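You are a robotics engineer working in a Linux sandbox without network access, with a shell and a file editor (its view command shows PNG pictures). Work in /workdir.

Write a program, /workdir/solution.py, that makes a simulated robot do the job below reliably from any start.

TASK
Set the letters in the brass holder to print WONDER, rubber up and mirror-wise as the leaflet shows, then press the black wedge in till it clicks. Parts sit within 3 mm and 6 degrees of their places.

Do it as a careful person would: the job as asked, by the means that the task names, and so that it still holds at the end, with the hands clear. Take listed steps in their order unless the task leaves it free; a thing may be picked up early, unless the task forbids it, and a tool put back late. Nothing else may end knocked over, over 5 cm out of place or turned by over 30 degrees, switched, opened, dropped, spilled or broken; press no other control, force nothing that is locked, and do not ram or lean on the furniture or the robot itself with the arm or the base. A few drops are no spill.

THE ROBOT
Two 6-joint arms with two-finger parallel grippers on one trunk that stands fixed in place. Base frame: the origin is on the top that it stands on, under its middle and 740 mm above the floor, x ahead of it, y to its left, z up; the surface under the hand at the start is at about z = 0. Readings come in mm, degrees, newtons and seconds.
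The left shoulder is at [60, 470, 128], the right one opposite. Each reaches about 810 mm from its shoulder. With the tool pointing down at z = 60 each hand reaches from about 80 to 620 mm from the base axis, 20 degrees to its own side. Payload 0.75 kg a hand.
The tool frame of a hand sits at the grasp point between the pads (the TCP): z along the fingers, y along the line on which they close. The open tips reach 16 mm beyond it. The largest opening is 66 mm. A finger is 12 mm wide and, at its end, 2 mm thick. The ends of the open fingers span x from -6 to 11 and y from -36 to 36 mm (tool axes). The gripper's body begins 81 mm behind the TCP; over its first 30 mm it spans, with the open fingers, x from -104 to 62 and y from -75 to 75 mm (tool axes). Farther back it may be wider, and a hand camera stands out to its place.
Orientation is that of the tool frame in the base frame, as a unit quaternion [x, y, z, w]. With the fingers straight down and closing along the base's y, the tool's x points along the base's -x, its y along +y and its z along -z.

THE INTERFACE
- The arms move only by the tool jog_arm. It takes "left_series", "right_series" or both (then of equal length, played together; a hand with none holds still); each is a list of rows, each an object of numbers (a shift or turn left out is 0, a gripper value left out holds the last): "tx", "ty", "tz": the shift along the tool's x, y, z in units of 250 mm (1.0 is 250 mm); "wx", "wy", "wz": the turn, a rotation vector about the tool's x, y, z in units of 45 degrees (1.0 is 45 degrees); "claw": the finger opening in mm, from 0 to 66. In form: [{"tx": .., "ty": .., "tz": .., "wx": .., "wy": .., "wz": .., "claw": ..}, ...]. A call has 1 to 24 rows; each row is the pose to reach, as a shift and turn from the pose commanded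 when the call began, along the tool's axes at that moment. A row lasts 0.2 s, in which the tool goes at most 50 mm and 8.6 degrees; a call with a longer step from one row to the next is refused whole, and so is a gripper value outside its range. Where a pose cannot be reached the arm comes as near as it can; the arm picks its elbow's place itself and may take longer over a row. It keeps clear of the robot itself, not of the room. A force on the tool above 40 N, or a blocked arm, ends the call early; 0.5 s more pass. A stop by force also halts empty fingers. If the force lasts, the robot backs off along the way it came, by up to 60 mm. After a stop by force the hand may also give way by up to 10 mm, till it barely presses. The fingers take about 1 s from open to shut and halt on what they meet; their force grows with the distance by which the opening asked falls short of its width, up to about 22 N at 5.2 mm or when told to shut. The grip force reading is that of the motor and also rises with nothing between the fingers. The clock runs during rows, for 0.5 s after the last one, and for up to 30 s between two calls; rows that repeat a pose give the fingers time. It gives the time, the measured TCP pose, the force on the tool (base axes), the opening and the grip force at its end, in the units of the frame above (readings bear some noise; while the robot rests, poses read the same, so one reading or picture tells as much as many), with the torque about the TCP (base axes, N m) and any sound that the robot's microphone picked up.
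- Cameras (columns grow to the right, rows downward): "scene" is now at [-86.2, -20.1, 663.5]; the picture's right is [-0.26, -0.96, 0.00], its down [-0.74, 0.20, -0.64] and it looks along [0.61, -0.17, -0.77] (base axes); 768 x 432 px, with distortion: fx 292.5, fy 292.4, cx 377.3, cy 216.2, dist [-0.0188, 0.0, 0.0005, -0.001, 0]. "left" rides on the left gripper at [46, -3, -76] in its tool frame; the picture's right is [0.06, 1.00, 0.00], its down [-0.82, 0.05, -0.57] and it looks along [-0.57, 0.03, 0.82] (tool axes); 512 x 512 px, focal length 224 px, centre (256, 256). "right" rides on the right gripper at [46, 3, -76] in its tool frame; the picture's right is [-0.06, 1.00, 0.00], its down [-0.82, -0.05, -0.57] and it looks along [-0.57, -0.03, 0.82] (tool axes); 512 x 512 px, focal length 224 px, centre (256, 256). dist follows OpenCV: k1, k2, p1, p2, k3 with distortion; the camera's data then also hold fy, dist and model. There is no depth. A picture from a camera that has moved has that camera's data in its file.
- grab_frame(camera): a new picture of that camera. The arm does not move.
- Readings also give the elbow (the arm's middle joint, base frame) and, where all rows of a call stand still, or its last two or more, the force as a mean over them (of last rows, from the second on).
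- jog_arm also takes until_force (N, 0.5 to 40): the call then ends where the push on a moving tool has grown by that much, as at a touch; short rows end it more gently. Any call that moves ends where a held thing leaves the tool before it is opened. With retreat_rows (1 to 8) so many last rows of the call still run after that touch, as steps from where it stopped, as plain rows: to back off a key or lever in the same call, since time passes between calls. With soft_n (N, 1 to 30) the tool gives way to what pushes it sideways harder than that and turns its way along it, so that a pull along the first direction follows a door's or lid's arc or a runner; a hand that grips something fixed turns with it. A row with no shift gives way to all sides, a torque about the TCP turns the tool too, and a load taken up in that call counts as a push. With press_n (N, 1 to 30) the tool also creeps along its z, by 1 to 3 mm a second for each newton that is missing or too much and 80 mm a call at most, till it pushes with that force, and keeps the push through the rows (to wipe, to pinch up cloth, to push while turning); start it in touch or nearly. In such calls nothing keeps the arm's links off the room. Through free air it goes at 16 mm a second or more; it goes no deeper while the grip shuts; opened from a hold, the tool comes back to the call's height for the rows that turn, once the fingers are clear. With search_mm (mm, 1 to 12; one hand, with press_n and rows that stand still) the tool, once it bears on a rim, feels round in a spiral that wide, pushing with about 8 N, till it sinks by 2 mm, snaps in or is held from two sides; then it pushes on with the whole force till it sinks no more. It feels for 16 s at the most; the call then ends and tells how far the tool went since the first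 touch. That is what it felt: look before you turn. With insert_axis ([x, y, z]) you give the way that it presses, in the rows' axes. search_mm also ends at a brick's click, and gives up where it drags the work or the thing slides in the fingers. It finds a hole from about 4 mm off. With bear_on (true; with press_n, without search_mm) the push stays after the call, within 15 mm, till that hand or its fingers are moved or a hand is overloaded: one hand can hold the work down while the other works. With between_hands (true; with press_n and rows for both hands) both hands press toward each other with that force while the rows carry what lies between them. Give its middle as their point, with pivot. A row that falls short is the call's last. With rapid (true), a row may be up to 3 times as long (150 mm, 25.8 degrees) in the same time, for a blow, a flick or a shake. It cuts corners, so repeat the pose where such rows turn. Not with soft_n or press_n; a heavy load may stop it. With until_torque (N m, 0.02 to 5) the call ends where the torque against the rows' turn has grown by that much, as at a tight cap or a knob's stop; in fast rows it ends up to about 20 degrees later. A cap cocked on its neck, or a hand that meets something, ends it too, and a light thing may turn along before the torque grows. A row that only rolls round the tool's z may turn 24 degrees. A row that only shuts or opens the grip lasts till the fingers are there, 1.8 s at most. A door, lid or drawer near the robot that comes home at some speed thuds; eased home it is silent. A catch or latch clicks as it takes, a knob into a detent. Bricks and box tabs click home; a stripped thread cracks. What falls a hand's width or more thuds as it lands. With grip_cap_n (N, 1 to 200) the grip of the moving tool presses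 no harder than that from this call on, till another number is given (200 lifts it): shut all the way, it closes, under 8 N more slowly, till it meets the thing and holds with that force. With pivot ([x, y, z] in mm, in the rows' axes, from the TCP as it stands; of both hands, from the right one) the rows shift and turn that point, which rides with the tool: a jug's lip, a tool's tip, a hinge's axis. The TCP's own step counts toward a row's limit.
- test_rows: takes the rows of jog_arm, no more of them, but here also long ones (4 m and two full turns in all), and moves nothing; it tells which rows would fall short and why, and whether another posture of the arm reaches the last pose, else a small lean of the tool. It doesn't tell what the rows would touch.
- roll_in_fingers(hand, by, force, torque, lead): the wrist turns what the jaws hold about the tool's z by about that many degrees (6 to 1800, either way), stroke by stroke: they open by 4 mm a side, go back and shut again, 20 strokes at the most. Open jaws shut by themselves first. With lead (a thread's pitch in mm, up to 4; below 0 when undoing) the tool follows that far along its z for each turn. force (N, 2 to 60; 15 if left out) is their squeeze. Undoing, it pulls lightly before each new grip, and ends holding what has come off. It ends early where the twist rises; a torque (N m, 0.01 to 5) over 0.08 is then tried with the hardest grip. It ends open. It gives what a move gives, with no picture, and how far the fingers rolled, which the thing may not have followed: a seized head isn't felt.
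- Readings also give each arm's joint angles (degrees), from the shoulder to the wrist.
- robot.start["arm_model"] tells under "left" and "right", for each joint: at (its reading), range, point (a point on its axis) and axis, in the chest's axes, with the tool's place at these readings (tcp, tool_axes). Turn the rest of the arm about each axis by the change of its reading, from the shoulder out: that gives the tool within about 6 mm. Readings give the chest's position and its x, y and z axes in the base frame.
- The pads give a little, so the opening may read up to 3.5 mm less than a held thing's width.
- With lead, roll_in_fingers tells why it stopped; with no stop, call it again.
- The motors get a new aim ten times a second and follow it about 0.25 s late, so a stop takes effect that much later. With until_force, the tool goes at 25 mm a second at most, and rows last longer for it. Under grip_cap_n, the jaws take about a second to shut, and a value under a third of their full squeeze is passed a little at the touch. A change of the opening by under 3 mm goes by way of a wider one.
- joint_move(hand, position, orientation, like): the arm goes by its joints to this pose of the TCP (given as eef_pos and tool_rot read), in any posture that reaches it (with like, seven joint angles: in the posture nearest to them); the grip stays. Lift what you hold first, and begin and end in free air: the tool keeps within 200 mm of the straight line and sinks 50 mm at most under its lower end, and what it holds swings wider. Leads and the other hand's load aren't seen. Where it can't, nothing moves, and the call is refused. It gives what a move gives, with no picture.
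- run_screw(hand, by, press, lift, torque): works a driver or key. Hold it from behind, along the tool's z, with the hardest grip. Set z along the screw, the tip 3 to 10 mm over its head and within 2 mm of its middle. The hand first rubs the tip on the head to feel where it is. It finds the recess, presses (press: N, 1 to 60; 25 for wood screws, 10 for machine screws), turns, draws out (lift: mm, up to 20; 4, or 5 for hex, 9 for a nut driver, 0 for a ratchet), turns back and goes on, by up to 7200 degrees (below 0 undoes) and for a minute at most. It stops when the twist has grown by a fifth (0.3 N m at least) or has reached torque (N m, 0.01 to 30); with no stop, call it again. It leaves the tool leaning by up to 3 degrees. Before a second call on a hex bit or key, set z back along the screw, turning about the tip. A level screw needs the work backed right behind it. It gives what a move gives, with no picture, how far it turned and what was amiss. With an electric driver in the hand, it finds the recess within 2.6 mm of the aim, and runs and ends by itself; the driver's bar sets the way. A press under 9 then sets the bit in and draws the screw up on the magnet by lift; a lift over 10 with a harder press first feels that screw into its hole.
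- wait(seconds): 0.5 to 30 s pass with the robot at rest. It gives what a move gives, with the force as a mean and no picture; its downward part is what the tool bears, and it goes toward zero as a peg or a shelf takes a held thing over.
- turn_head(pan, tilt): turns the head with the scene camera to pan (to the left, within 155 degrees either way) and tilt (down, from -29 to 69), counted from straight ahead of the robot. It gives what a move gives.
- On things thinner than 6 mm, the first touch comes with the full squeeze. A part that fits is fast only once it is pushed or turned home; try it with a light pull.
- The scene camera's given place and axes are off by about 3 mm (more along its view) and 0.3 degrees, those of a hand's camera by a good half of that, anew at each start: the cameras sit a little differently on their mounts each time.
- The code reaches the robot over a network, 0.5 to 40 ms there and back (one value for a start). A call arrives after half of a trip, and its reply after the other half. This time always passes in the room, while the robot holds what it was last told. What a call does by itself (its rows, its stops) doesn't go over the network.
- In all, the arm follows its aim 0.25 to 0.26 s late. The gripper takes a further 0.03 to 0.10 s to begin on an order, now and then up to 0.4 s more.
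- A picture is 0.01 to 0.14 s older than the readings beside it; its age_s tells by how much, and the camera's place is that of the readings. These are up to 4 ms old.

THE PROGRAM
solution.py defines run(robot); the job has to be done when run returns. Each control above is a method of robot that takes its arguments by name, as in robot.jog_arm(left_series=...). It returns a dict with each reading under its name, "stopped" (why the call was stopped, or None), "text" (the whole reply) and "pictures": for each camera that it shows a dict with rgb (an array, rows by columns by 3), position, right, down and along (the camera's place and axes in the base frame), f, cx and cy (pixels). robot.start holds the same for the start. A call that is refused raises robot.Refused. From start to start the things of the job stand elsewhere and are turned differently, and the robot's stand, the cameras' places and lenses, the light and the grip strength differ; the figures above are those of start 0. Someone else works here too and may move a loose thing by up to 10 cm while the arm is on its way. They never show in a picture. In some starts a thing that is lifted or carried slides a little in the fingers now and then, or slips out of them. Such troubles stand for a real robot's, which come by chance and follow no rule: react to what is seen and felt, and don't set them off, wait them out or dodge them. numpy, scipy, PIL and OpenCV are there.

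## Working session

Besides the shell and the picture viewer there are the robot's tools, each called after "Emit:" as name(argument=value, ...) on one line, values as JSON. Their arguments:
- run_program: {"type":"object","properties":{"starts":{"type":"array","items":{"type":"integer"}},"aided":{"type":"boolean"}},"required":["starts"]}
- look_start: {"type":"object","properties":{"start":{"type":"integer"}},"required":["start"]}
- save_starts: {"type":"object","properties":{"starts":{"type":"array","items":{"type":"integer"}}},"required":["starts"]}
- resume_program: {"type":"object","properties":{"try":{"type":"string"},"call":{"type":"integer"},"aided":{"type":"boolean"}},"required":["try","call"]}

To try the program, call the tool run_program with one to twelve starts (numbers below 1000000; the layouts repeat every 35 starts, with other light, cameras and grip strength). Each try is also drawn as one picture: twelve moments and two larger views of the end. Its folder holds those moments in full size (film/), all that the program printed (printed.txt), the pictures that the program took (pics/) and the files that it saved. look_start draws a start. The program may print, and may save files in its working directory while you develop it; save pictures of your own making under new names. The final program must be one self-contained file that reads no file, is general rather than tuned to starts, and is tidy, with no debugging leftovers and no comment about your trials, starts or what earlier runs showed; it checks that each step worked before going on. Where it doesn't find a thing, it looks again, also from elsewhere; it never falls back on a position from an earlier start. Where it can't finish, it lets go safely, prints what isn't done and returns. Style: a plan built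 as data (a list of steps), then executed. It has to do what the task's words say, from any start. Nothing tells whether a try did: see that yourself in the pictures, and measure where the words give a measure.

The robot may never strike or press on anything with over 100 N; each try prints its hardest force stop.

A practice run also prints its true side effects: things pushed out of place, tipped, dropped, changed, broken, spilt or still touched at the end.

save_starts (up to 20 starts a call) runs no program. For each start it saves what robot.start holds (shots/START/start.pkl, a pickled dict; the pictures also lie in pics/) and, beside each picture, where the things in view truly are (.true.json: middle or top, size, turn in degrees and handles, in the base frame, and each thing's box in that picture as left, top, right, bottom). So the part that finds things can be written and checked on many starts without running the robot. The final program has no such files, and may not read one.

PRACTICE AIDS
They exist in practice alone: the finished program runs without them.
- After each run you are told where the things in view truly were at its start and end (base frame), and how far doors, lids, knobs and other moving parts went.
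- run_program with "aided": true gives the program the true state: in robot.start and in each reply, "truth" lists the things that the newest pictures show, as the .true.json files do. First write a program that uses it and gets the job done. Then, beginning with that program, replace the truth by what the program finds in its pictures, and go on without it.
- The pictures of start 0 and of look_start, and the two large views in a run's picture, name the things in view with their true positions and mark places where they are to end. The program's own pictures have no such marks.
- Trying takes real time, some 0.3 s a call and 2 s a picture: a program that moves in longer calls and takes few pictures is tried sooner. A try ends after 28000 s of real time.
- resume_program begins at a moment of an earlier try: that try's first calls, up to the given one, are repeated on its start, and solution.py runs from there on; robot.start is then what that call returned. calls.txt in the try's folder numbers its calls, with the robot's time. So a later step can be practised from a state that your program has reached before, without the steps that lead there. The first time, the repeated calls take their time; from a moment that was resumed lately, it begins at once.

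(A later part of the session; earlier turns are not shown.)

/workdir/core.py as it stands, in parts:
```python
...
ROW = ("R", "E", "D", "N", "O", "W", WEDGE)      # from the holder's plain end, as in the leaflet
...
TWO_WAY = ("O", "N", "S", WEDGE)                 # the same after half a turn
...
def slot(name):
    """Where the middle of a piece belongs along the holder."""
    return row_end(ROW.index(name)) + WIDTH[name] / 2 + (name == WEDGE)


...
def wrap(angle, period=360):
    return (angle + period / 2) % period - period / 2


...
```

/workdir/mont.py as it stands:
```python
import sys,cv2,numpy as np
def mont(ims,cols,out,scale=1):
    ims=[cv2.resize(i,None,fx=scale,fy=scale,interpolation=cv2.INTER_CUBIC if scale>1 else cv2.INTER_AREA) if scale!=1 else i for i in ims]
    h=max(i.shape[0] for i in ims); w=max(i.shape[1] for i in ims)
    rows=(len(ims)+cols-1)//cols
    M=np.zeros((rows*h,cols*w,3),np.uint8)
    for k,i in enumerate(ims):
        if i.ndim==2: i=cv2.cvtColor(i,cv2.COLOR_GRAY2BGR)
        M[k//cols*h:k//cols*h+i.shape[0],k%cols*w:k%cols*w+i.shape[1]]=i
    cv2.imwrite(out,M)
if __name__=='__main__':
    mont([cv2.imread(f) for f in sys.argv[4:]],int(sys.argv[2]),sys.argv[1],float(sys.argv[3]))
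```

Emit:
run_program(starts=[300,301,302,303,304,305,306,307,308,309,310,311])

```text
start 300: the program ran to its end; ended at 325 s after 222 calls; force stops 0; side effects: none; picture: runs/055_start300/film.png
truly, at the start (base frame, mm): brass letter holder middle [398.0, -228.0, 12.0], turned 116.0 degrees; letter r stamp middle [57.0, -279.0, 16.0], turned 70.0 degrees; letter e stamp middle [326.0, -16.0, 16.0], turned -86.0 degrees; letter d stamp middle [238.0, 128.0, 16.0], turned 89.0 degrees; letter n stamp middle [89.0, -169.0, 16.0], turned 145.0 degrees; letter o stamp middle [230.0, -136.0, 16.0], turned -1.0 degrees; letter w stamp middle [201.0, 86.0, 16.0], turned -76.0 degrees; locking wedge middle [241.0, 41.0, 14.0], turned -176.0 degrees; shrine column middle [373.0, 395.0, 69.0], turned -90.0 degrees; shrine column middle [373.0, 335.0, 69.0], turned -90.0 degrees; column stand middle [373.0, 365.0, 10.0], turned -90.0 degrees; leaflet middle [576.0, 545.0, 133.0], turned -90.0 degrees; shrine plinth middle [268.0, 545.0, 10.0], turned -90.0 degrees; brass finial middle [363.0, 270.0, 15.0], turned -90.0 degrees; shrine roof middle [248.0, 320.0, 22.0], turned -90.0 degrees; brass finial middle [363.0, 220.0, 15.0], turned -90.0 degrees
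truly, at the end (base frame, mm): brass letter holder middle [399.0, -228.0, 12.0], turned 116.0 degrees; letter r stamp middle [425.0, -281.0, 27.0], turned 116.0 degrees; letter e stamp middle [418.0, -266.0, 27.0], turned 116.0 degrees; letter d stamp middle [411.0, -252.0, 27.0], turned 116.0 degrees; letter n stamp middle [402.0, -235.0, 27.0], turned 116.0 degrees; letter o stamp middle [393.0, -217.0, 27.0], turned 116.0 degrees; letter w stamp middle [382.0, -195.0, 27.0], turned 116.0 degrees; locking wedge middle [373.0, -175.0, 25.0], turned 116.0 degrees; shrine column middle [373.0, 395.0, 69.0], turned -90.0 degrees; shrine column middle [373.0, 335.0, 69.0], turned -90.0 degrees; column stand middle [373.0, 365.0, 10.0], turned -90.0 degrees; leaflet middle [576.0, 545.0, 133.0], turned -90.0 degrees; shrine plinth middle [268.0, 545.0, 10.0], turned -90.0 degrees; letter s stamp middle [288.0, -410.0, 16.0], turned -90.0 degrees; brass finial middle [363.0, 270.0, 15.0], turned -90.0 degrees; shrine roof middle [248.0, 320.0, 22.0], turned -90.0 degrees
WONDER is set and the wedge has clicked.

start 301: the program ran to its end; ended at 460 s after 277 calls; force stops 0; side effects: none; picture: runs/055_start301/film.png
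truly, at the start (base frame, mm): brass letter holder middle [462.0, -23.0, 12.0], turned 95.0 degrees; letter r stamp middle [264.0, -278.0, 16.0], turned -94.0 degrees; letter e stamp middle [490.0, -301.0, 16.0], turned -116.0 degrees; letter d stamp middle [398.0, 39.0, 16.0], turned -89.0 degrees; letter n stamp middle [152.0, -208.0, 16.0], turned -143.0 degrees; letter o stamp middle [345.0, -501.0, 16.0], turned -31.0 degrees; letter w stamp middle [438.0, -175.0, 16.0], turned -113.0 degrees; locking wedge middle [96.0, -46.0, 14.0], turned 91.0 degrees; letter a stamp middle [268.0, -20.0, 16.0], turned -90.0 degrees; letter s stamp middle [338.0, -410.0, 16.0], turned -90.0 degrees; brass finial middle [413.0, 220.0, 15.0], turned -90.0 degrees; brass finial middle [413.0, 270.0, 15.0], turned -90.0 degrees; leaflet middle [622.0, -185.0, 133.0], turned -89.0 degrees; shrine roof middle [298.0, 320.0, 22.0], turned -90.0 degrees; shrine column middle [423.0, 335.0, 69.0], turned -90.0 degrees; column stand middle [423.0, 365.0, 10.0], turned -90.0 degrees
truly, at the end (base frame, mm): brass letter holder middle [456.0, -30.0, 12.0], turned 94.0 degrees; letter r stamp middle [461.0, -88.0, 27.0], turned 94.0 degrees; letter e stamp middle [459.0, -72.0, 27.0], turned 94.0 degrees; letter d stamp middle [458.0, -55.0, 27.0], turned 94.0 degrees; letter n stamp middle [457.0, -36.0, 27.0], turned 94.0 degrees; letter o stamp middle [455.0, -16.0, 27.0], turned 94.0 degrees; letter w stamp middle [454.0, 9.0, 27.0], turned 94.0 degrees; locking wedge middle [452.0, 30.0, 25.0], turned -86.0 degrees; shrine column middle [423.0, 395.0, 69.0], turned -90.0 degrees; shrine column middle [423.0, 335.0, 69.0], turned -90.0 degrees; letter s stamp middle [338.0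, -410.0, 16.0], turned -90.0 degrees; column stand middle [423.0, 365.0, 10.0], turned -90.0 degrees; shrine plinth middle [318.0, 545.0, 10.0], turned -90.0 degrees; leaflet middle [626.0, 545.0, 133.0], turned -90.0 degrees; shrine roof middle [298.0, 320.0, 22.0], turned -90.0 degrees; brass finial middle [413.0, 270.0, 15.0], turned -90.0 degrees
Trying to set the O: the O does not go down into the channel.
WONDER is set and the wedge has clicked.

start 302: the program ran to its end; ended at 286 s after 200 calls; force stops 0; side effects: none; picture: runs/055_start302/film.png
truly, at the start (base frame, mm): brass letter holder middle [327.0, -219.0, 12.0], turned -131.0 degrees; letter r stamp middle [385.0, -371.0, 16.0], turned -71.0 degrees; letter e stamp middle [268.0, 22.0, 16.0], turned -124.0 degrees; letter d stamp middle [454.0, -76.0, 16.0], turned -147.0 degrees; letter n stamp middle [423.0, -245.0, 16.0], turned 122.0 degrees; letter o stamp middle [268.0, -567.0, 16.0], turned 58.0 degrees; letter w stamp middle [179.0, -139.0, 16.0], turned 156.0 degrees; locking wedge middle [450.0, -318.0, 14.0], turned 127.0 degrees; shrine column middle [423.0, 345.0, 69.0], turned -90.0 degrees; shrine column middle [423.0, 285.0, 69.0], turned -90.0 degrees; shrine plinth middle [318.0, 495.0, 10.0], turned -90.0 degrees; letter s stamp middle [338.0, -460.0, 16.0], turned -90.0 degrees; leaflet middle [627.0, 495.0, 133.0], turned -90.0 degrees; column stand middle [423.0, 315.0, 10.0], turned -90.0 degrees; shrine roof middle [298.0, 270.0, 22.0], turned -90.0 degrees; brass finial middle [413.0, 220.0, 15.0], turned -90.0 degrees
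truly, at the end (base frame, mm): brass letter holder middle [327.0, -219.0, 12.0], turned -131.0 degrees; letter r stamp middle [365.0, -174.0, 27.0], turned -131.0 degrees; letter e stamp middle [355.0, -186.0, 27.0], turned -131.0 degrees; letter d stamp middle [344.0, -199.0, 27.0], turned -131.0 degrees; letter n stamp middle [331.0, -213.0, 27.0], turned -131.0 degrees; letter o stamp middle [318.0, -228.0, 27.0], turned 49.0 degrees; letter w stamp middle [302.0, -246.0, 27.0], turned -131.0 degrees; locking wedge middle [288.0, -263.0, 25.0], turned 49.0 degrees; letter s stamp middle [338.0, -460.0, 16.0], turned -90.0 degrees; shrine column middle [423.0, 345.0, 69.0], turned -90.0 degrees; shrine column middle [423.0, 285.0, 69.0], turned -90.0 degrees; shrine plinth middle [318.0, 495.0, 10.0], turned -90.0 degrees; leaflet middle [627.0, 495.0, 133.0], turned -90.0 degrees; column stand middle [423.0, 315.0, 10.0], turned -90.0 degrees; leaflet middle [589.0, -205.0, 133.0], turned -91.0 degrees; plum paint tub middle [678.0, -545.0, 23.0], turned -105.0 degrees
WONDER is set and the wedge has clicked.

start 303: the program ran to its end; ended at 421 s after 360 calls; force stops 0; side effects: none; picture: runs/055_start303/film.png
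truly, at the start (base frame, mm): brass letter holder middle [233.0, 89.0, 12.0], turned -44.0 degrees; letter r stamp middle [370.0, -195.0, 16.0], turned 79.0 degrees; letter e stamp middle [375.0, 14.0, 16.0], turned 122.0 degrees; letter d stamp middle [344.0, 99.0, 16.0], turned 33.0 degrees; letter n stamp middle [216.0, -463.0, 16.0], turned 67.0 degrees; letter o stamp middle [329.0, -327.0, 16.0], turned 143.0 degrees; letter w stamp middle [453.0, -64.0, 16.0], turned 71.0 degrees; locking wedge middle [328.0, -210.0, 14.0], turned 51.0 degrees; letter a stamp middle [268.0, -20.0, 16.0], turned -90.0 degrees; letter s stamp middle [338.0, -410.0, 16.0], turned -90.0 degrees; brass finial middle [413.0, 220.0, 15.0], turned -90.0 degrees; leaflet middle [616.0, -183.0, 133.0], turned -92.0 degrees; brass finial middle [413.0, 270.0, 15.0], turned -90.0 degrees; shrine column middle [423.0, 335.0, 69.0], turned -90.0 degrees; shrine roof middle [298.0, 320.0, 22.0], turned -90.0 degrees; moss paint tub middle [678.0, 105.0, 23.0], turned -90.0 degrees
truly, at the end (base frame, mm): brass letter holder middle [232.0, 90.0, 12.0], turned -44.0 degrees; letter r stamp middle [190.0, 130.0, 27.0], turned -44.0 degrees; letter e stamp middle [201.0, 120.0, 27.0], turned -44.0 degrees; letter d stamp middle [213.0, 108.0, 27.0], turned -44.0 degrees; letter n stamp middle [227.0, 95.0, 27.0], turned -44.0 degrees; letter o stamp middle [242.0, 81.0, 27.0], turned 136.0 degrees; letter w stamp middle [259.0, 64.0, 27.0], turned -44.0 degrees; locking wedge middle [275.0, 49.0, 25.0], turned -44.0 degrees; shrine column middle [423.0, 395.0, 69.0], turned -90.0 degrees; shrine column middle [423.0, 335.0, 69.0], turned -90.0 degrees; letter s stamp middle [338.0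, -410.0, 16.0], turned -90.0 degrees; shrine plinth middle [318.0, 545.0, 10.0], turned -90.0 degrees; column stand middle [423.0, 365.0, 10.0], turned -90.0 degrees; leaflet middle [627.0, 545.0, 133.0], turned -90.0 degrees; shrine roof middle [298.0, 320.0, 22.0], turned -90.0 degrees; brass finial middle [413.0, 270.0, 15.0], turned -90.0 degrees
Trying to set the R: the R is not where it was.
WONDER is set and the wedge has clicked.

start 304: the program ran to its end; ended at 445 s after 306 calls; force stops 0; side effects: none; picture: runs/055_start304/film.png
truly, at the start (base frame, mm): brass letter holder middle [362.0, -172.0, 12.0], turned -90.0 degrees; letter r stamp middle [318.0, -301.0, 16.0], turned 162.0 degrees; letter e stamp middle [239.0, -119.0, 16.0], turned 40.0 degrees; letter d stamp middle [334.0, 10.0, 16.0], turned 80.0 degrees; letter n stamp middle [421.0, -294.0, 16.0], turned -26.0 degrees; letter o stamp middle [325.0, -356.0, 16.0], turned 13.0 degrees; letter w stamp middle [236.0, -185.0, 16.0], turned 108.0 degrees; locking wedge middle [307.0, -170.0, 14.0], turned -32.0 degrees; shrine column middle [373.0, 345.0, 69.0], turned -90.0 degrees; leaflet middle [577.0, 495.0, 133.0], turned -90.0 degrees; shrine column middle [373.0, 285.0, 69.0], turned -90.0 degrees; shrine plinth middle [268.0, 495.0, 10.0], turned -90.0 degrees; column stand middle [373.0, 315.0, 10.0], turned -90.0 degrees; brass finial middle [363.0, 220.0, 15.0], turned -90.0 degrees; letter s stamp middle [288.0, -460.0, 16.0], turned -90.0 degrees; shrine roof middle [248.0, 270.0, 22.0], turned -90.0 degrees
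truly, at the end (base frame, mm): brass letter holder middle [362.0, -172.0, 12.0], turned -90.0 degrees; letter r stamp middle [362.0, -113.0, 27.0], turned -90.0 degrees; letter e stamp middle [362.0, -129.0, 27.0], turned -90.0 degrees; letter d stamp middle [362.0, -146.0, 27.0], turned -90.0 degrees; letter n stamp middle [362.0, -164.0, 27.0], turned -90.0 degrees; letter o stamp middle [362.0, -185.0, 27.0], turned -90.0 degrees; letter w stamp middle [362.0, -209.0, 27.0], turned -90.0 degrees; locking wedge middle [362.0, -231.0, 25.0], turned 91.0 degrees; shrine column middle [373.0, 345.0, 69.0], turned -90.0 degrees; leaflet middle [577.0, 495.0, 133.0], turned -90.0 degrees; shrine column middle [373.0, 285.0, 69.0], turned -90.0 degrees; shrine plinth middle [268.0, 495.0, 10.0], turned -90.0 degrees; letter s stamp middle [288.0, -460.0, 16.0], turned -90.0 degrees; column stand middle [373.0, 315.0, 10.0], turned -90.0 degrees; leaflet middle [573.0, -259.0, 133.0], turned -93.0 degrees; brass finial middle [363.0, 220.0, 15.0], turned -90.0 degrees
Trying to set the R: stopped in row 16 (right hand): the held thing left the tool; the commanded pose is now the measured one.
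Trying to set the R: stopped in row 9 (right hand): the held thing left the tool; the commanded pose is now the measured one.
Trying to set the N: stopped in row 10 (right hand): the held thing left the tool; the commanded pose is now the measured one.
WONDER is set and the wedge has clicked.

start 305: the program ran to its end; ended at 337 s after 295 calls; force stops 0; side effects: none; picture: runs/055_start305/film.png
truly, at the start (base frame, mm): brass letter holder middle [377.0, -199.0, 12.0], turned -160.0 degrees; letter r stamp middle [410.0, -482.0, 16.0], turned 171.0 degrees; letter e stamp middle [152.0, -240.0, 16.0], turned 43.0 degrees; letter d stamp middle [197.0, -63.0, 16.0], turned 163.0 degrees; letter n stamp middle [392.0, -296.0, 16.0], turned -131.0 degrees; letter o stamp middle [259.0, -219.0, 16.0], turned 20.0 degrees; letter w stamp middle [234.0, 91.0, 16.0], turned 140.0 degrees; locking wedge middle [221.0, -439.0, 14.0], turned 151.0 degrees; letter a stamp middle [268.0, -20.0, 16.0], turned -90.0 degrees; letter s stamp middle [338.0, -410.0, 16.0], turned -90.0 degrees; brass finial middle [413.0, 220.0, 15.0], turned -90.0 degrees; brass finial middle [413.0, 270.0, 15.0], turned -90.0 degrees; leaflet middle [610.0, -174.0, 133.0], turned -92.0 degrees; shrine roof middle [298.0, 320.0, 22.0], turned -90.0 degrees; shrine column middle [423.0, 335.0, 69.0], turned -90.0 degrees; plum paint tub middle [678.0, -495.0, 23.0], turned -105.0 degrees
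truly, at the end (base frame, mm): brass letter holder middle [378.0, -198.0, 12.0], turned -160.0 degrees; letter r stamp middle [433.0, -178.0, 27.0], turned -160.0 degrees; letter e stamp middle [418.0, -184.0, 27.0], turned -160.0 degrees; letter d stamp middle [402.0, -189.0, 27.0], turned -160.0 degrees; letter n stamp middle [385.0, -196.0, 27.0], turned 20.0 degrees; letter o stamp middle [365.0, -202.0, 27.0], turned -160.0 degrees; letter w stamp middle [343.0, -211.0, 27.0], turned -160.0 degrees; locking wedge middle [322.0, -219.0, 25.0], turned 20.0 degrees; shrine column middle [423.0, 395.0, 69.0], turned -90.0 degrees; shrine column middle [423.0, 335.0, 69.0], turned -90.0 degrees; letter s stamp middle [338.0, -410.0, 16.0], turned -90.0 degrees; shrine plinth middle [318.0, 545.0, 10.0], turned -90.0 degrees; column stand middle [423.0, 365.0, 10.0], turned -90.0 degrees; leaflet middle [627.0, 545.0, 133.0], turned -90.0 degrees; shrine roof middle [298.0, 320.0, 22.0], turned -90.0 degrees; brass finial middle [413.0, 270.0, 15.0], turned -90.0 degrees
Trying to set the E: stopped in row 13 (right hand): the held thing left the tool; the commanded pose is now the measured one.
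WONDER is set and the wedge has clicked.

start 306: the program ran to its end; ended at 336 s after 216 calls; force stops 0; side effects: none; picture: runs/055_start306/film.png
truly, at the start (base frame, mm): brass letter holder middle [415.0, -166.0, 12.0], turned 2.0 degrees; letter r stamp middle [464.0, -244.0, 16.0], turned 65.0 degrees; letter e stamp middle [173.0, 62.0, 16.0], turned -83.0 degrees; letter d stamp middle [367.0, -95.0, 16.0], turned 74.0 degrees; letter n stamp middle [269.0, -69.0, 16.0], turned -172.0 degrees; letter o stamp middle [204.0, -66.0, 16.0], turned 117.0 degrees; letter w stamp middle [320.0, -231.0, 16.0], turned -180.0 degrees; locking wedge middle [233.0, -233.0, 14.0], turned -52.0 degrees; letter a stamp middle [268.0, -20.0, 16.0], turned -90.0 degrees; brass finial middle [413.0, 220.0, 15.0], turned -90.0 degrees; letter s stamp middle [338.0, -410.0, 16.0], turned -90.0 degrees; brass finial middle [413.0, 270.0, 15.0], turned -90.0 degrees; shrine column middle [423.0, 335.0, 69.0], turned -90.0 degrees; leaflet middle [615.0, -229.0, 133.0], turned -91.0 degrees; shrine roof middle [298.0, 320.0, 22.0], turned -90.0 degrees; shrine column middle [423.0, 395.0, 69.0], turned -90.0 degrees
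truly, at the end (base frame, mm): brass letter holder middle [415.0, -167.0, 12.0], turned 2.0 degrees; letter r stamp middle [357.0, -170.0, 27.0], turned 2.0 degrees; letter e stamp middle [372.0, -169.0, 27.0], turned 2.0 degrees; letter d stamp middle [389.0, -168.0, 27.0], turned 2.0 degrees; letter n stamp middle [407.0, -167.0, 27.0], turned -178.0 degrees; letter o stamp middle [428.0, -167.0, 27.0], turned 2.0 degrees; letter w stamp middle [452.0, -165.0, 27.0], turned 2.0 degrees; locking wedge middle [474.0, -165.0, 25.0], turned -178.0 degrees; shrine column middle [423.0, 395.0, 69.0], turned -90.0 degrees; shrine column middle [423.0, 335.0, 69.0], turned -90.0 degrees; letter s stamp middle [338.0, -410.0, 16.0], turned -90.0 degrees; shrine plinth middle [318.0, 545.0, 10.0], turned -90.0 degrees; column stand middle [423.0, 365.0, 10.0], turned -90.0 degrees; leaflet middle [627.0, 545.0, 133.0], turned -90.0 degrees; shrine roof middle [298.0, 320.0, 22.0], turned -90.0 degrees; brass finial middle [413.0, 270.0, 15.0], turned -90.0 degrees
WONDER is set and the wedge has clicked.

start 307: the program ran to its end; ended at 416 s after 471 calls; force stops 0; side effects: none; picture: runs/055_start307/film.png
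truly, at the start (base frame, mm): brass letter holder middle [420.0, -406.0, 12.0], turned -120.0 degrees; letter r stamp middle [366.0, -300.0, 16.0], turned -12.0 degrees; letter e stamp middle [248.0, -153.0, 16.0], turned -12.0 degrees; letter d stamp middle [323.0, -259.0, 16.0], turned 117.0 degrees; letter n stamp middle [218.0, -360.0, 16.0], turned 5.0 degrees; letter o stamp middle [271.0, -84.0, 16.0], turned 119.0 degrees; letter w stamp middle [266.0, 44.0, 16.0], turned -47.0 degrees; locking wedge middle [209.0, -486.0, 14.0], turned -69.0 degrees; letter a stamp middle [268.0, -20.0, 16.0], turned -90.0 degrees; letter s stamp middle [338.0, -410.0, 16.0], turned -90.0 degrees; brass finial middle [413.0, 220.0, 15.0], turned -90.0 degrees; brass finial middle [413.0, 270.0, 15.0], turned -90.0 degrees; shrine roof middle [298.0, 320.0, 22.0], turned -90.0 degrees; leaflet middle [606.0, -182.0, 133.0], turned -90.0 degrees; shrine column middle [423.0, 335.0, 69.0], turned -90.0 degrees; plum paint tub middle [678.0, -495.0, 23.0], turned -105.0 degrees
truly, at the end (base frame, mm): brass letter holder middle [420.0, -405.0, 12.0], turned -120.0 degrees; letter r stamp middle [449.0, -355.0, 27.0], turned -120.0 degrees; letter e stamp middle [441.0, -368.0, 27.0], turned -120.0 degrees; letter d stamp middle [433.0, -383.0, 27.0], turned -120.0 degrees; letter n stamp middle [424.0, -399.0, 27.0], turned -120.0 degrees; letter o stamp middle [413.0, -417.0, 27.0], turned -120.0 degrees; letter w stamp middle [401.0, -438.0, 27.0], turned -120.0 degrees; locking wedge middle [390.0, -457.0, 25.0], turned 60.0 degrees; shrine column middle [423.0, 395.0, 69.0], turned -90.0 degrees; shrine column middle [423.0, 335.0, 69.0], turned -90.0 degrees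; letter s stamp middle [338.0, -410.0, 16.0], turned -90.0 degrees; column stand middle [423.0, 365.0, 10.0], turned -90.0 degrees; shrine plinth middle [318.0, 545.0, 10.0], turned -90.0 degrees; leaflet middle [627.0, 545.0, 133.0], turned -90.0 degrees; shrine roof middle [298.0, 320.0, 22.0], turned -90.0 degrees; brass finial middle [413.0, 270.0, 15.0], turned -90.0 degrees
Trying to press the wedge in till it clicks: stopped in row 9 (right hand): the held thing left the tool; the commanded pose is now the measured one.
Trying to press the wedge in till it clicks: stopped in row 18 (right hand): the held thing left the tool; the commanded pose is now the measured one.
WONDER is set and the wedge has clicked.

start 308: the program ran to its end; ended at 360 s after 321 calls; force stops 0; side effects: none; picture: runs/055_start308/film.png
truly, at the start (base frame, mm): brass letter holder middle [256.0, -251.0, 12.0], turned 92.0 degrees; letter r stamp middle [180.0, -507.0, 16.0], turned -127.0 degrees; letter e stamp middle [247.0, 42.0, 16.0], turned -160.0 degrees; letter d stamp middle [176.0, -122.0, 16.0], turned 19.0 degrees; letter n stamp middle [67.0, -270.0, 16.0], turned -79.0 degrees; letter o stamp middle [370.0, -316.0, 16.0], turned -14.0 degrees; letter w stamp middle [119.0, -218.0, 16.0], turned 51.0 degrees; locking wedge middle [331.0, -197.0, 14.0], turned -165.0 degrees; letter a stamp middle [168.0, -70.0, 16.0], turned -90.0 degrees; letter s stamp middle [238.0, -460.0, 16.0], turned -90.0 degrees; brass finial middle [313.0, 170.0, 15.0], turned -90.0 degrees; plum paint tub middle [578.0, -545.0, 23.0], turned -105.0 degrees; brass finial middle [313.0, 220.0, 15.0], turned -90.0 degrees; leaflet middle [512.0, -205.0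, 133.0], turned -89.0 degrees; shrine column middle [323.0, 285.0, 69.0], turned -90.0 degrees; moss paint tub middle [578.0, 55.0, 23.0], turned -90.0 degrees
truly, at the end (base frame, mm): brass letter holder middle [254.0, -260.0, 12.0], turned 91.0 degrees; letter r stamp middle [256.0, -319.0, 27.0], turned 91.0 degrees; letter e stamp middle [255.0, -303.0, 27.0], turned 91.0 degrees; letter d stamp middle [255.0, -287.0, 27.0], turned 91.0 degrees; letter n stamp middle [255.0, -268.0, 27.0], turned -89.0 degrees; letter o stamp middle [254.0, -247.0, 27.0], turned -89.0 degrees; letter w stamp middle [253.0, -223.0, 27.0], turned 91.0 degrees; locking wedge middle [253.0, -201.0, 25.0], turned 91.0 degrees; leaflet middle [527.0, 495.0, 133.0], turned -90.0 degrees; shrine column middle [323.0, 345.0, 69.0], turned -90.0 degrees; shrine column middle [323.0, 285.0, 69.0], turned -90.0 degrees; letter s stamp middle [238.0, -460.0, 16.0], turned -90.0 degrees; column stand middle [323.0, 315.0, 10.0], turned -90.0 degrees; shrine plinth middle [218.0, 495.0, 10.0], turned -90.0 degrees; plum paint tub middle [578.0, -545.0, 23.0], turned -105.0 degrees; leaflet middle [512.0, -205.0, 133.0], turned -89.0 degrees
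WONDER is set and the wedge has clicked.

start 309: the program ran to its end; ended at 484 s after 283 calls; force stops 0; side effects: none; picture: runs/055_start309/film.png
truly, at the start (base frame, mm): brass letter holder middle [429.0, 42.0, 12.0], turned -170.0 degrees; letter r stamp middle [377.0, -221.0, 16.0], turned -131.0 degrees; letter e stamp middle [442.0, -213.0, 16.0], turned -67.0 degrees; letter d stamp middle [174.0, 5.0, 16.0], turned -126.0 degrees; letter n stamp middle [291.0, -207.0, 16.0], turned 0.0 degrees; letter o stamp middle [176.0, -142.0, 16.0], turned -9.0 degrees; letter w stamp middle [299.0, -109.0, 16.0], turned -36.0 degrees; locking wedge middle [364.0, -284.0, 14.0], turned -15.0 degrees; letter a stamp middle [268.0, -20.0, 16.0], turned -90.0 degrees; brass finial middle [413.0, 220.0, 15.0], turned -90.0 degrees; letter s stamp middle [338.0, -410.0, 16.0], turned -90.0 degrees; brass finial middle [413.0, 270.0, 15.0], turned -90.0 degrees; shrine column middle [423.0, 335.0, 69.0], turned -90.0 degrees; leaflet middle [621.0, -169.0, 133.0], turned -90.0 degrees; shrine roof middle [298.0, 320.0, 22.0], turned -90.0 degrees; shrine column middle [423.0, 395.0, 69.0], turned -90.0 degrees
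truly, at the end (base frame, mm): brass letter holder middle [431.0, 44.0, 12.0], turned -169.0 degrees; letter r stamp middle [488.0, 55.0, 27.0], turned -169.0 degrees; letter e stamp middle [473.0, 52.0, 27.0], turned -169.0 degrees; letter d stamp middle [457.0, 49.0, 27.0], turned -169.0 degrees; letter n stamp middle [438.0, 45.0, 27.0], turned -169.0 degrees; letter o stamp middle [418.0, 41.0, 27.0], turned -169.0 degrees; letter w stamp middle [394.0, 37.0, 27.0], turned -169.0 degrees; locking wedge middle [372.0, 33.0, 25.0], turned 11.0 degrees; shrine column middle [423.0, 395.0, 69.0], turned -90.0 degrees; shrine column middle [423.0, 335.0, 69.0], turned -90.0 degrees; letter s stamp middle [338.0, -410.0, 16.0], turned -90.0 degrees; shrine plinth middle [318.0, 545.0, 10.0], turned -90.0 degrees; column stand middle [423.0, 365.0, 10.0], turned -90.0 degrees; leaflet middle [626.0, 545.0, 133.0], turned -90.0 degrees; shrine roof middle [298.0, 320.0, 22.0], turned -90.0 degrees; brass finial middle [413.0, 270.0, 15.0], turned -90.0 degrees
WONDER is set and the wedge has clicked.

start 310: the program ran to its end; ended at 433 s after 302 calls; force stops 0; side effects: none; picture: runs/055_start310/film.png
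truly, at the start (base frame, mm): brass letter holder middle [284.0, -306.0, 12.0], turned -2.0 degrees; letter r stamp middle [235.0, -175.0, 16.0], turned 180.0 degrees; letter e stamp middle [392.0, 87.0, 16.0], turned 75.0 degrees; letter d stamp middle [268.0, 82.0, 16.0], turned 15.0 degrees; letter n stamp middle [309.0, -45.0, 16.0], turned 111.0 degrees; letter o stamp middle [209.0, -361.0, 16.0], turned -165.0 degrees; letter w stamp middle [322.0, -160.0, 16.0], turned 143.0 degrees; locking wedge middle [273.0, -107.0, 14.0], turned 156.0 degrees; shrine column middle [423.0, 395.0, 69.0], turned -90.0 degrees; shrine column middle [423.0, 335.0, 69.0], turned -90.0 degrees; shrine plinth middle [318.0, 545.0, 10.0], turned -90.0 degrees; column stand middle [423.0, 365.0, 10.0], turned -90.0 degrees; leaflet middle [626.0, 545.0, 133.0], turned -90.0 degrees; shrine roof middle [298.0, 320.0, 22.0], turned -90.0 degrees; brass finial middle [413.0, 270.0, 15.0], turned -90.0 degrees; brass finial middle [413.0, 220.0, 15.0], turned -90.0 degrees
truly, at the end (base frame, mm): brass letter holder middle [282.0, -306.0, 12.0], turned -2.0 degrees; letter r stamp middle [224.0, -305.0, 27.0], turned -2.0 degrees; letter e stamp middle [239.0, -305.0, 27.0], turned -2.0 degrees; letter d stamp middle [256.0, -305.0, 27.0], turned -2.0 degrees; letter n stamp middle [275.0, -306.0, 27.0], turned -2.0 degrees; letter o stamp middle [295.0, -307.0, 27.0], turned 178.0 degrees; letter w stamp middle [319.0, -307.0, 27.0], turned -2.0 degrees; locking wedge middle [342.0, -308.0, 25.0], turned 179.0 degrees; shrine column middle [423.0, 395.0, 69.0], turned -90.0 degrees; shrine column middle [423.0, 335.0, 69.0], turned -90.0 degrees; letter s stamp middle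 [338.0, -410.0, 16.0], turned -90.0 degrees; shrine plinth middle [318.0, 545.0, 10.0], turned -90.0 degrees; column stand middle [423.0, 365.0, 10.0], turned -90.0 degrees; leaflet middle [626.0, 545.0, 133.0], turned -90.0 degrees; shrine roof middle [298.0, 320.0, 22.0], turned -90.0 degrees; brass finial middle [413.0, 270.0, 15.0], turned -90.0 degrees
Trying to set the D: the fingers do not get round the D.
WONDER is set and the wedge has clicked.

start 311: the program ran to its end; ended at 518 s after 571 calls; force stops 0; side effects: none; picture: runs/055_start311/film.png
truly, at the start (base frame, mm): brass letter holder middle [88.0, -231.0, 12.0], turned -128.0 degrees; letter r stamp middle [344.0, -112.0, 16.0], turned -125.0 degrees; letter e stamp middle [138.0, -119.0, 16.0], turned -51.0 degrees; letter d stamp middle [205.0, -238.0, 16.0], turned 123.0 degrees; letter n stamp middle [280.0, -346.0, 16.0], turned 64.0 degrees; letter o stamp middle [363.0, -288.0, 16.0], turned 5.0 degrees; letter w stamp middle [372.0, -60.0, 16.0], turned 67.0 degrees; locking wedge middle [70.0, -354.0, 14.0], turned 115.0 degrees; shrine column middle [323.0, 395.0, 69.0], turned -90.0 degrees; leaflet middle [527.0, 545.0, 133.0], turned -90.0 degrees; shrine column middle [323.0, 335.0, 69.0], turned -90.0 degrees; column stand middle [323.0, 365.0, 10.0], turned -90.0 degrees; letter s stamp middle [238.0, -410.0, 16.0], turned -90.0 degrees; plum paint tub middle [578.0, -495.0, 23.0], turned -105.0 degrees; shrine plinth middle [218.0, 545.0, 10.0], turned -90.0 degrees; brass finial middle [313.0, 270.0, 15.0], turned -90.0 degrees
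truly, at the end (base frame, mm): brass letter holder middle [88.0, -232.0, 12.0], turned -127.0 degrees; letter r stamp middle [124.0, -185.0, 27.0], turned -127.0 degrees; letter e stamp middle [114.0, -198.0, 27.0], turned -127.0 degrees; letter d stamp middle [104.0, -211.0, 27.0], turned -127.0 degrees; letter n stamp middle [93.0, -225.0, 27.0], turned -127.0 degrees; letter o stamp middle [80.0, -242.0, 27.0], turned 53.0 degrees; letter w stamp middle [66.0, -261.0, 27.0], turned -127.0 degrees; locking wedge middle [52.0, -279.0, 25.0], turned 52.0 degrees; shrine column middle [323.0, 395.0, 69.0], turned -90.0 degrees; leaflet middle [527.0, 545.0, 133.0], turned -90.0 degrees; shrine column middle [323.0, 335.0, 69.0], turned -90.0 degrees; column stand middle [323.0, 365.0, 10.0], turned -90.0 degrees; letter s stamp middle [238.0, -410.0, 16.0], turned -90.0 degrees; plum paint tub middle [578.0, -495.0, 23.0], turned -105.0 degrees; shrine plinth middle [218.0, 545.0, 10.0], turned -90.0 degrees; brass finial middle [313.0, 270.0, 15.0], turned -90.0 degrees
Trying to press the wedge in till it clicks: the wedge is no longer there.
WONDER is set and the wedge has clicked.
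```

```bash
cd /workdir && ls runs/055_start304 runs/055_start304/film; tail -3 runs/055_start304/calls.txt | cut -c1-200; for d in runs/055_start*; do echo $d $(grep -c -i "snap" $d/calls.txt) $(grep -c -i "pop" $d/calls.txt); done | paste - - - -
```

```text
runs/055_start304:
calls.txt
film
film.png
pics
printed.txt
solution.py

runs/055_start304/film:
00_0s.png
01_24s.png
02_42s.png
03_72s.png
04_91s.png
05_114s.png
06_144s.png
07_181s.png
08_227s.png
09_294s.png
10_364s.png
11_445s.png
304 441.5 s jog_arm
305 441.6 s grab_frame
306 445.0 s jog_arm
runs/055_start300 0 0	runs/055_start301 0 0	runs/055_start302 0 0	runs/055_start303 0 0
runs/055_start304 0 0	runs/055_start305 0 0	runs/055_start306 0 0	runs/055_start307 0 0
runs/055_start308 0 0	runs/055_start309 0 0	runs/055_start310 0 0	runs/055_start311 0 0
```

View /workdir/runs/055_start304/film.png

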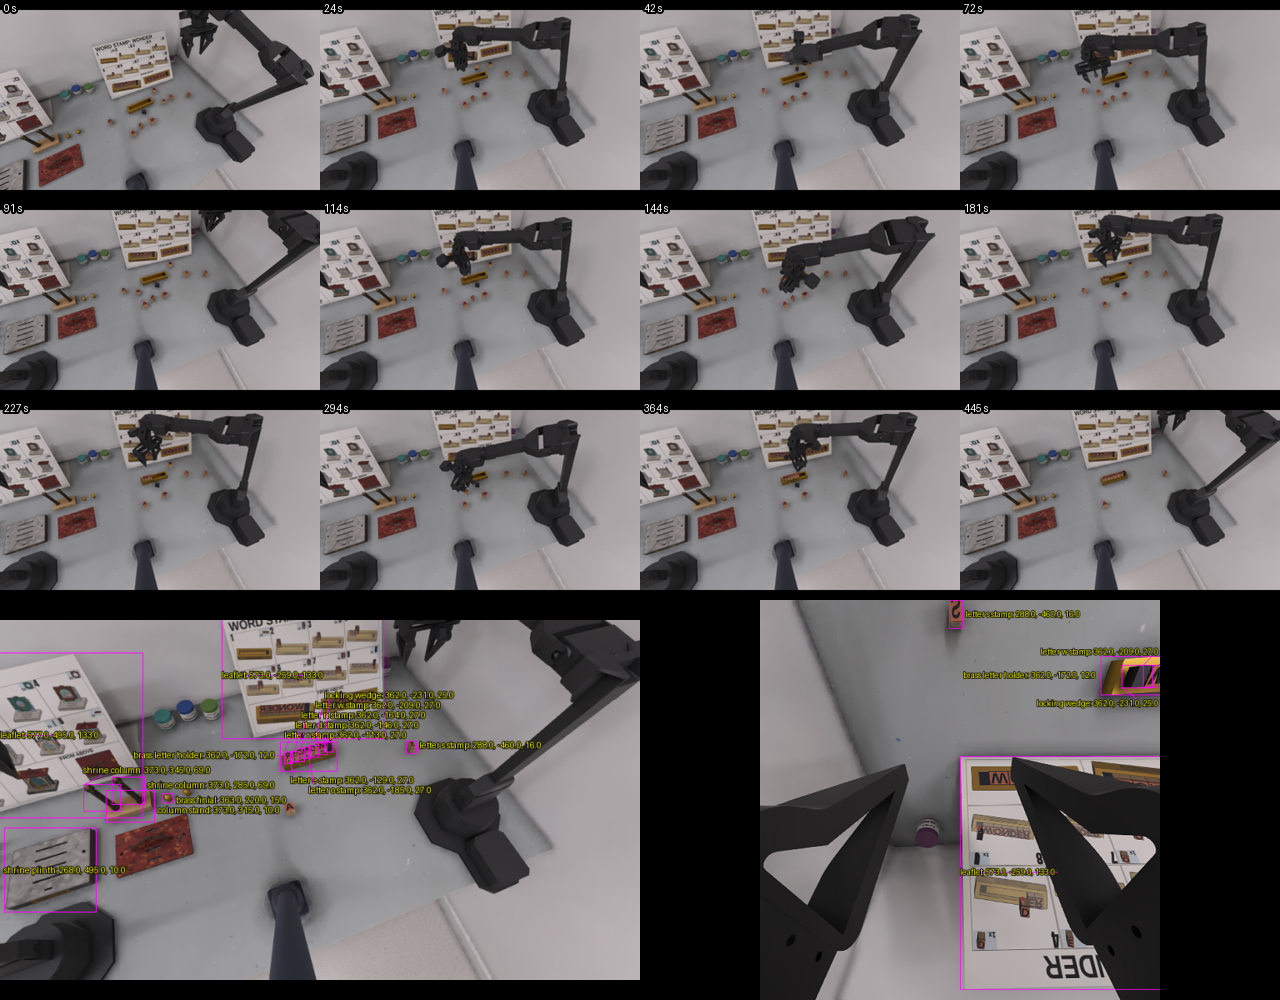

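```bash
cd /workdir && cat > fin.py <<'E'
import glob,sys,cv2,numpy as np
from mont import mont
ims=[]
for d in sorted(glob.glob('runs/%s_start*'%sys.argv[1])):
    f=max((f for f in glob.glob(d+'/pics/*.png') if 'scene' not in f),key=lambda f:int(f.split('/')[-1].split('_')[0]))
    im=cv2.imread(f); g=np.float32(im); red=(g[...,2]-1.4*g[...,1]+0.4*g[...,0])/(g.mean(2)+20)>0.3
    m=cv2.morphologyEx(np.uint8(red),cv2.MORPH_CLOSE,np.ones((9,9))); n,l,s,c=cv2.connectedComponentsWithStats(m); i=1+np.argmax(s[1:,4])
    (x,y),(a,b),ang=cv2.minAreaRect(np.float32(np.argwhere(l==i)[:,::-1])); ang+=90*(b>a)
    M=cv2.getRotationMatrix2D((x,y),ang,1.25); M[:,2]+=(170-x,60-y)
    o=cv2.warpAffine(im,M,(340,120)); cv2.putText(o,d.split('start')[1],(3,15),0,0.5,(0,255,0),2); ims.append(o)
mont(ims,3,'my/m1.png',1)
E
python3 fin.py 055; cat > meas.py <<'E'
import sys,numpy as np
from core import slot,ROW,TWO_WAY,wrap
for line in sys.stdin:
    s,*v=line.split(); v=np.array(v,float).reshape(-1,3); h=v[0]; c,n=np.cos(np.radians(h[2])),np.sin(np.radians(h[2]))
    d=v[1:,:2]-h[:2]; x=d@(c,n)-[slot(k) for k in ROW]; y=d@(-n,c); a=[abs(wrap(w-h[2],180 if k in TWO_WAY else 360)) for k,w in zip(ROW,v[1:,2])]
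    print(s,'worst %.1f mm, %.0f deg'%(np.hypot(x,y).max(),max(a)))
E
python3 meas.py <<'E'
300 399 -228 116 425 -281 116 418 -266 116 411 -252 116 402 -235 116 393 -217 116 382 -195 116 373 -175 116
301 456 -30 94 461 -88 94 459 -72 94 458 -55 94 457 -36 94 455 -16 94 454 9 94 452 30 -86
302 327 -219 -131 365 -174 -131 355 -186 -131 344 -199 -131 331 -213 -131 318 -228 49 302 -246 -131 288 -263 49
303 232 90 -44 190 130 -44 201 120 -44 213 108 -44 227 95 -44 242 81 136 259 64 -44 275 49 -44
304 362 -172 -90 362 -113 -90 362 -129 -90 362 -146 -90 362 -164 -90 362 -185 -90 362 -209 -90 362 -231 91
305 378 -198 -160 433 -178 -160 418 -184 -160 402 -189 -160 385 -196 20 365 -202 -160 343 -211 -160 322 -219 20
306 415 -167 2 357 -170 2 372 -169 2 389 -168 2 407 -167 -178 428 -167 2 452 -165 2 474 -165 -178
307 420 -405 -120 449 -355 -120 441 -368 -120 433 -383 -120 424 -399 -120 413 -417 -120 401 -438 -120 390 -457 60
308 254 -260 91 256 -319 91 255 -303 91 255 -287 91 255 -268 -89 254 -247 -89 253 -223 91 253 -201 91
309 431 44 -169 488 55 -169 473 52 -169 457 49 -169 438 45 -169 418 41 -169 394 37 -169 372 33 11
310 282 -306 -2 224 -305 -2 239 -305 -2 256 -305 -2 275 -306 -2 295 -307 178 319 -307 -2 342 -308 179
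311 88 -232 -127 124 -185 -127 114 -198 -127 104 -211 -127 93 -225 -127 80 -242 53 66 -261 -127 52 -279 52
E
```

```text
300 worst 0.8 mm, 0 deg
301 worst 2.0 mm, 0 deg
302 worst 1.2 mm, 0 deg
303 worst 0.8 mm, 0 deg
304 worst 0.6 mm, 1 deg
305 worst 1.2 mm, 0 deg
306 worst 1.1 mm, 0 deg
307 worst 1.3 mm, 0 deg
308 worst 1.1 mm, 0 deg
309 worst 1.4 mm, 0 deg
310 worst 1.3 mm, 1 deg
311 worst 0.9 mm, 1 deg
```

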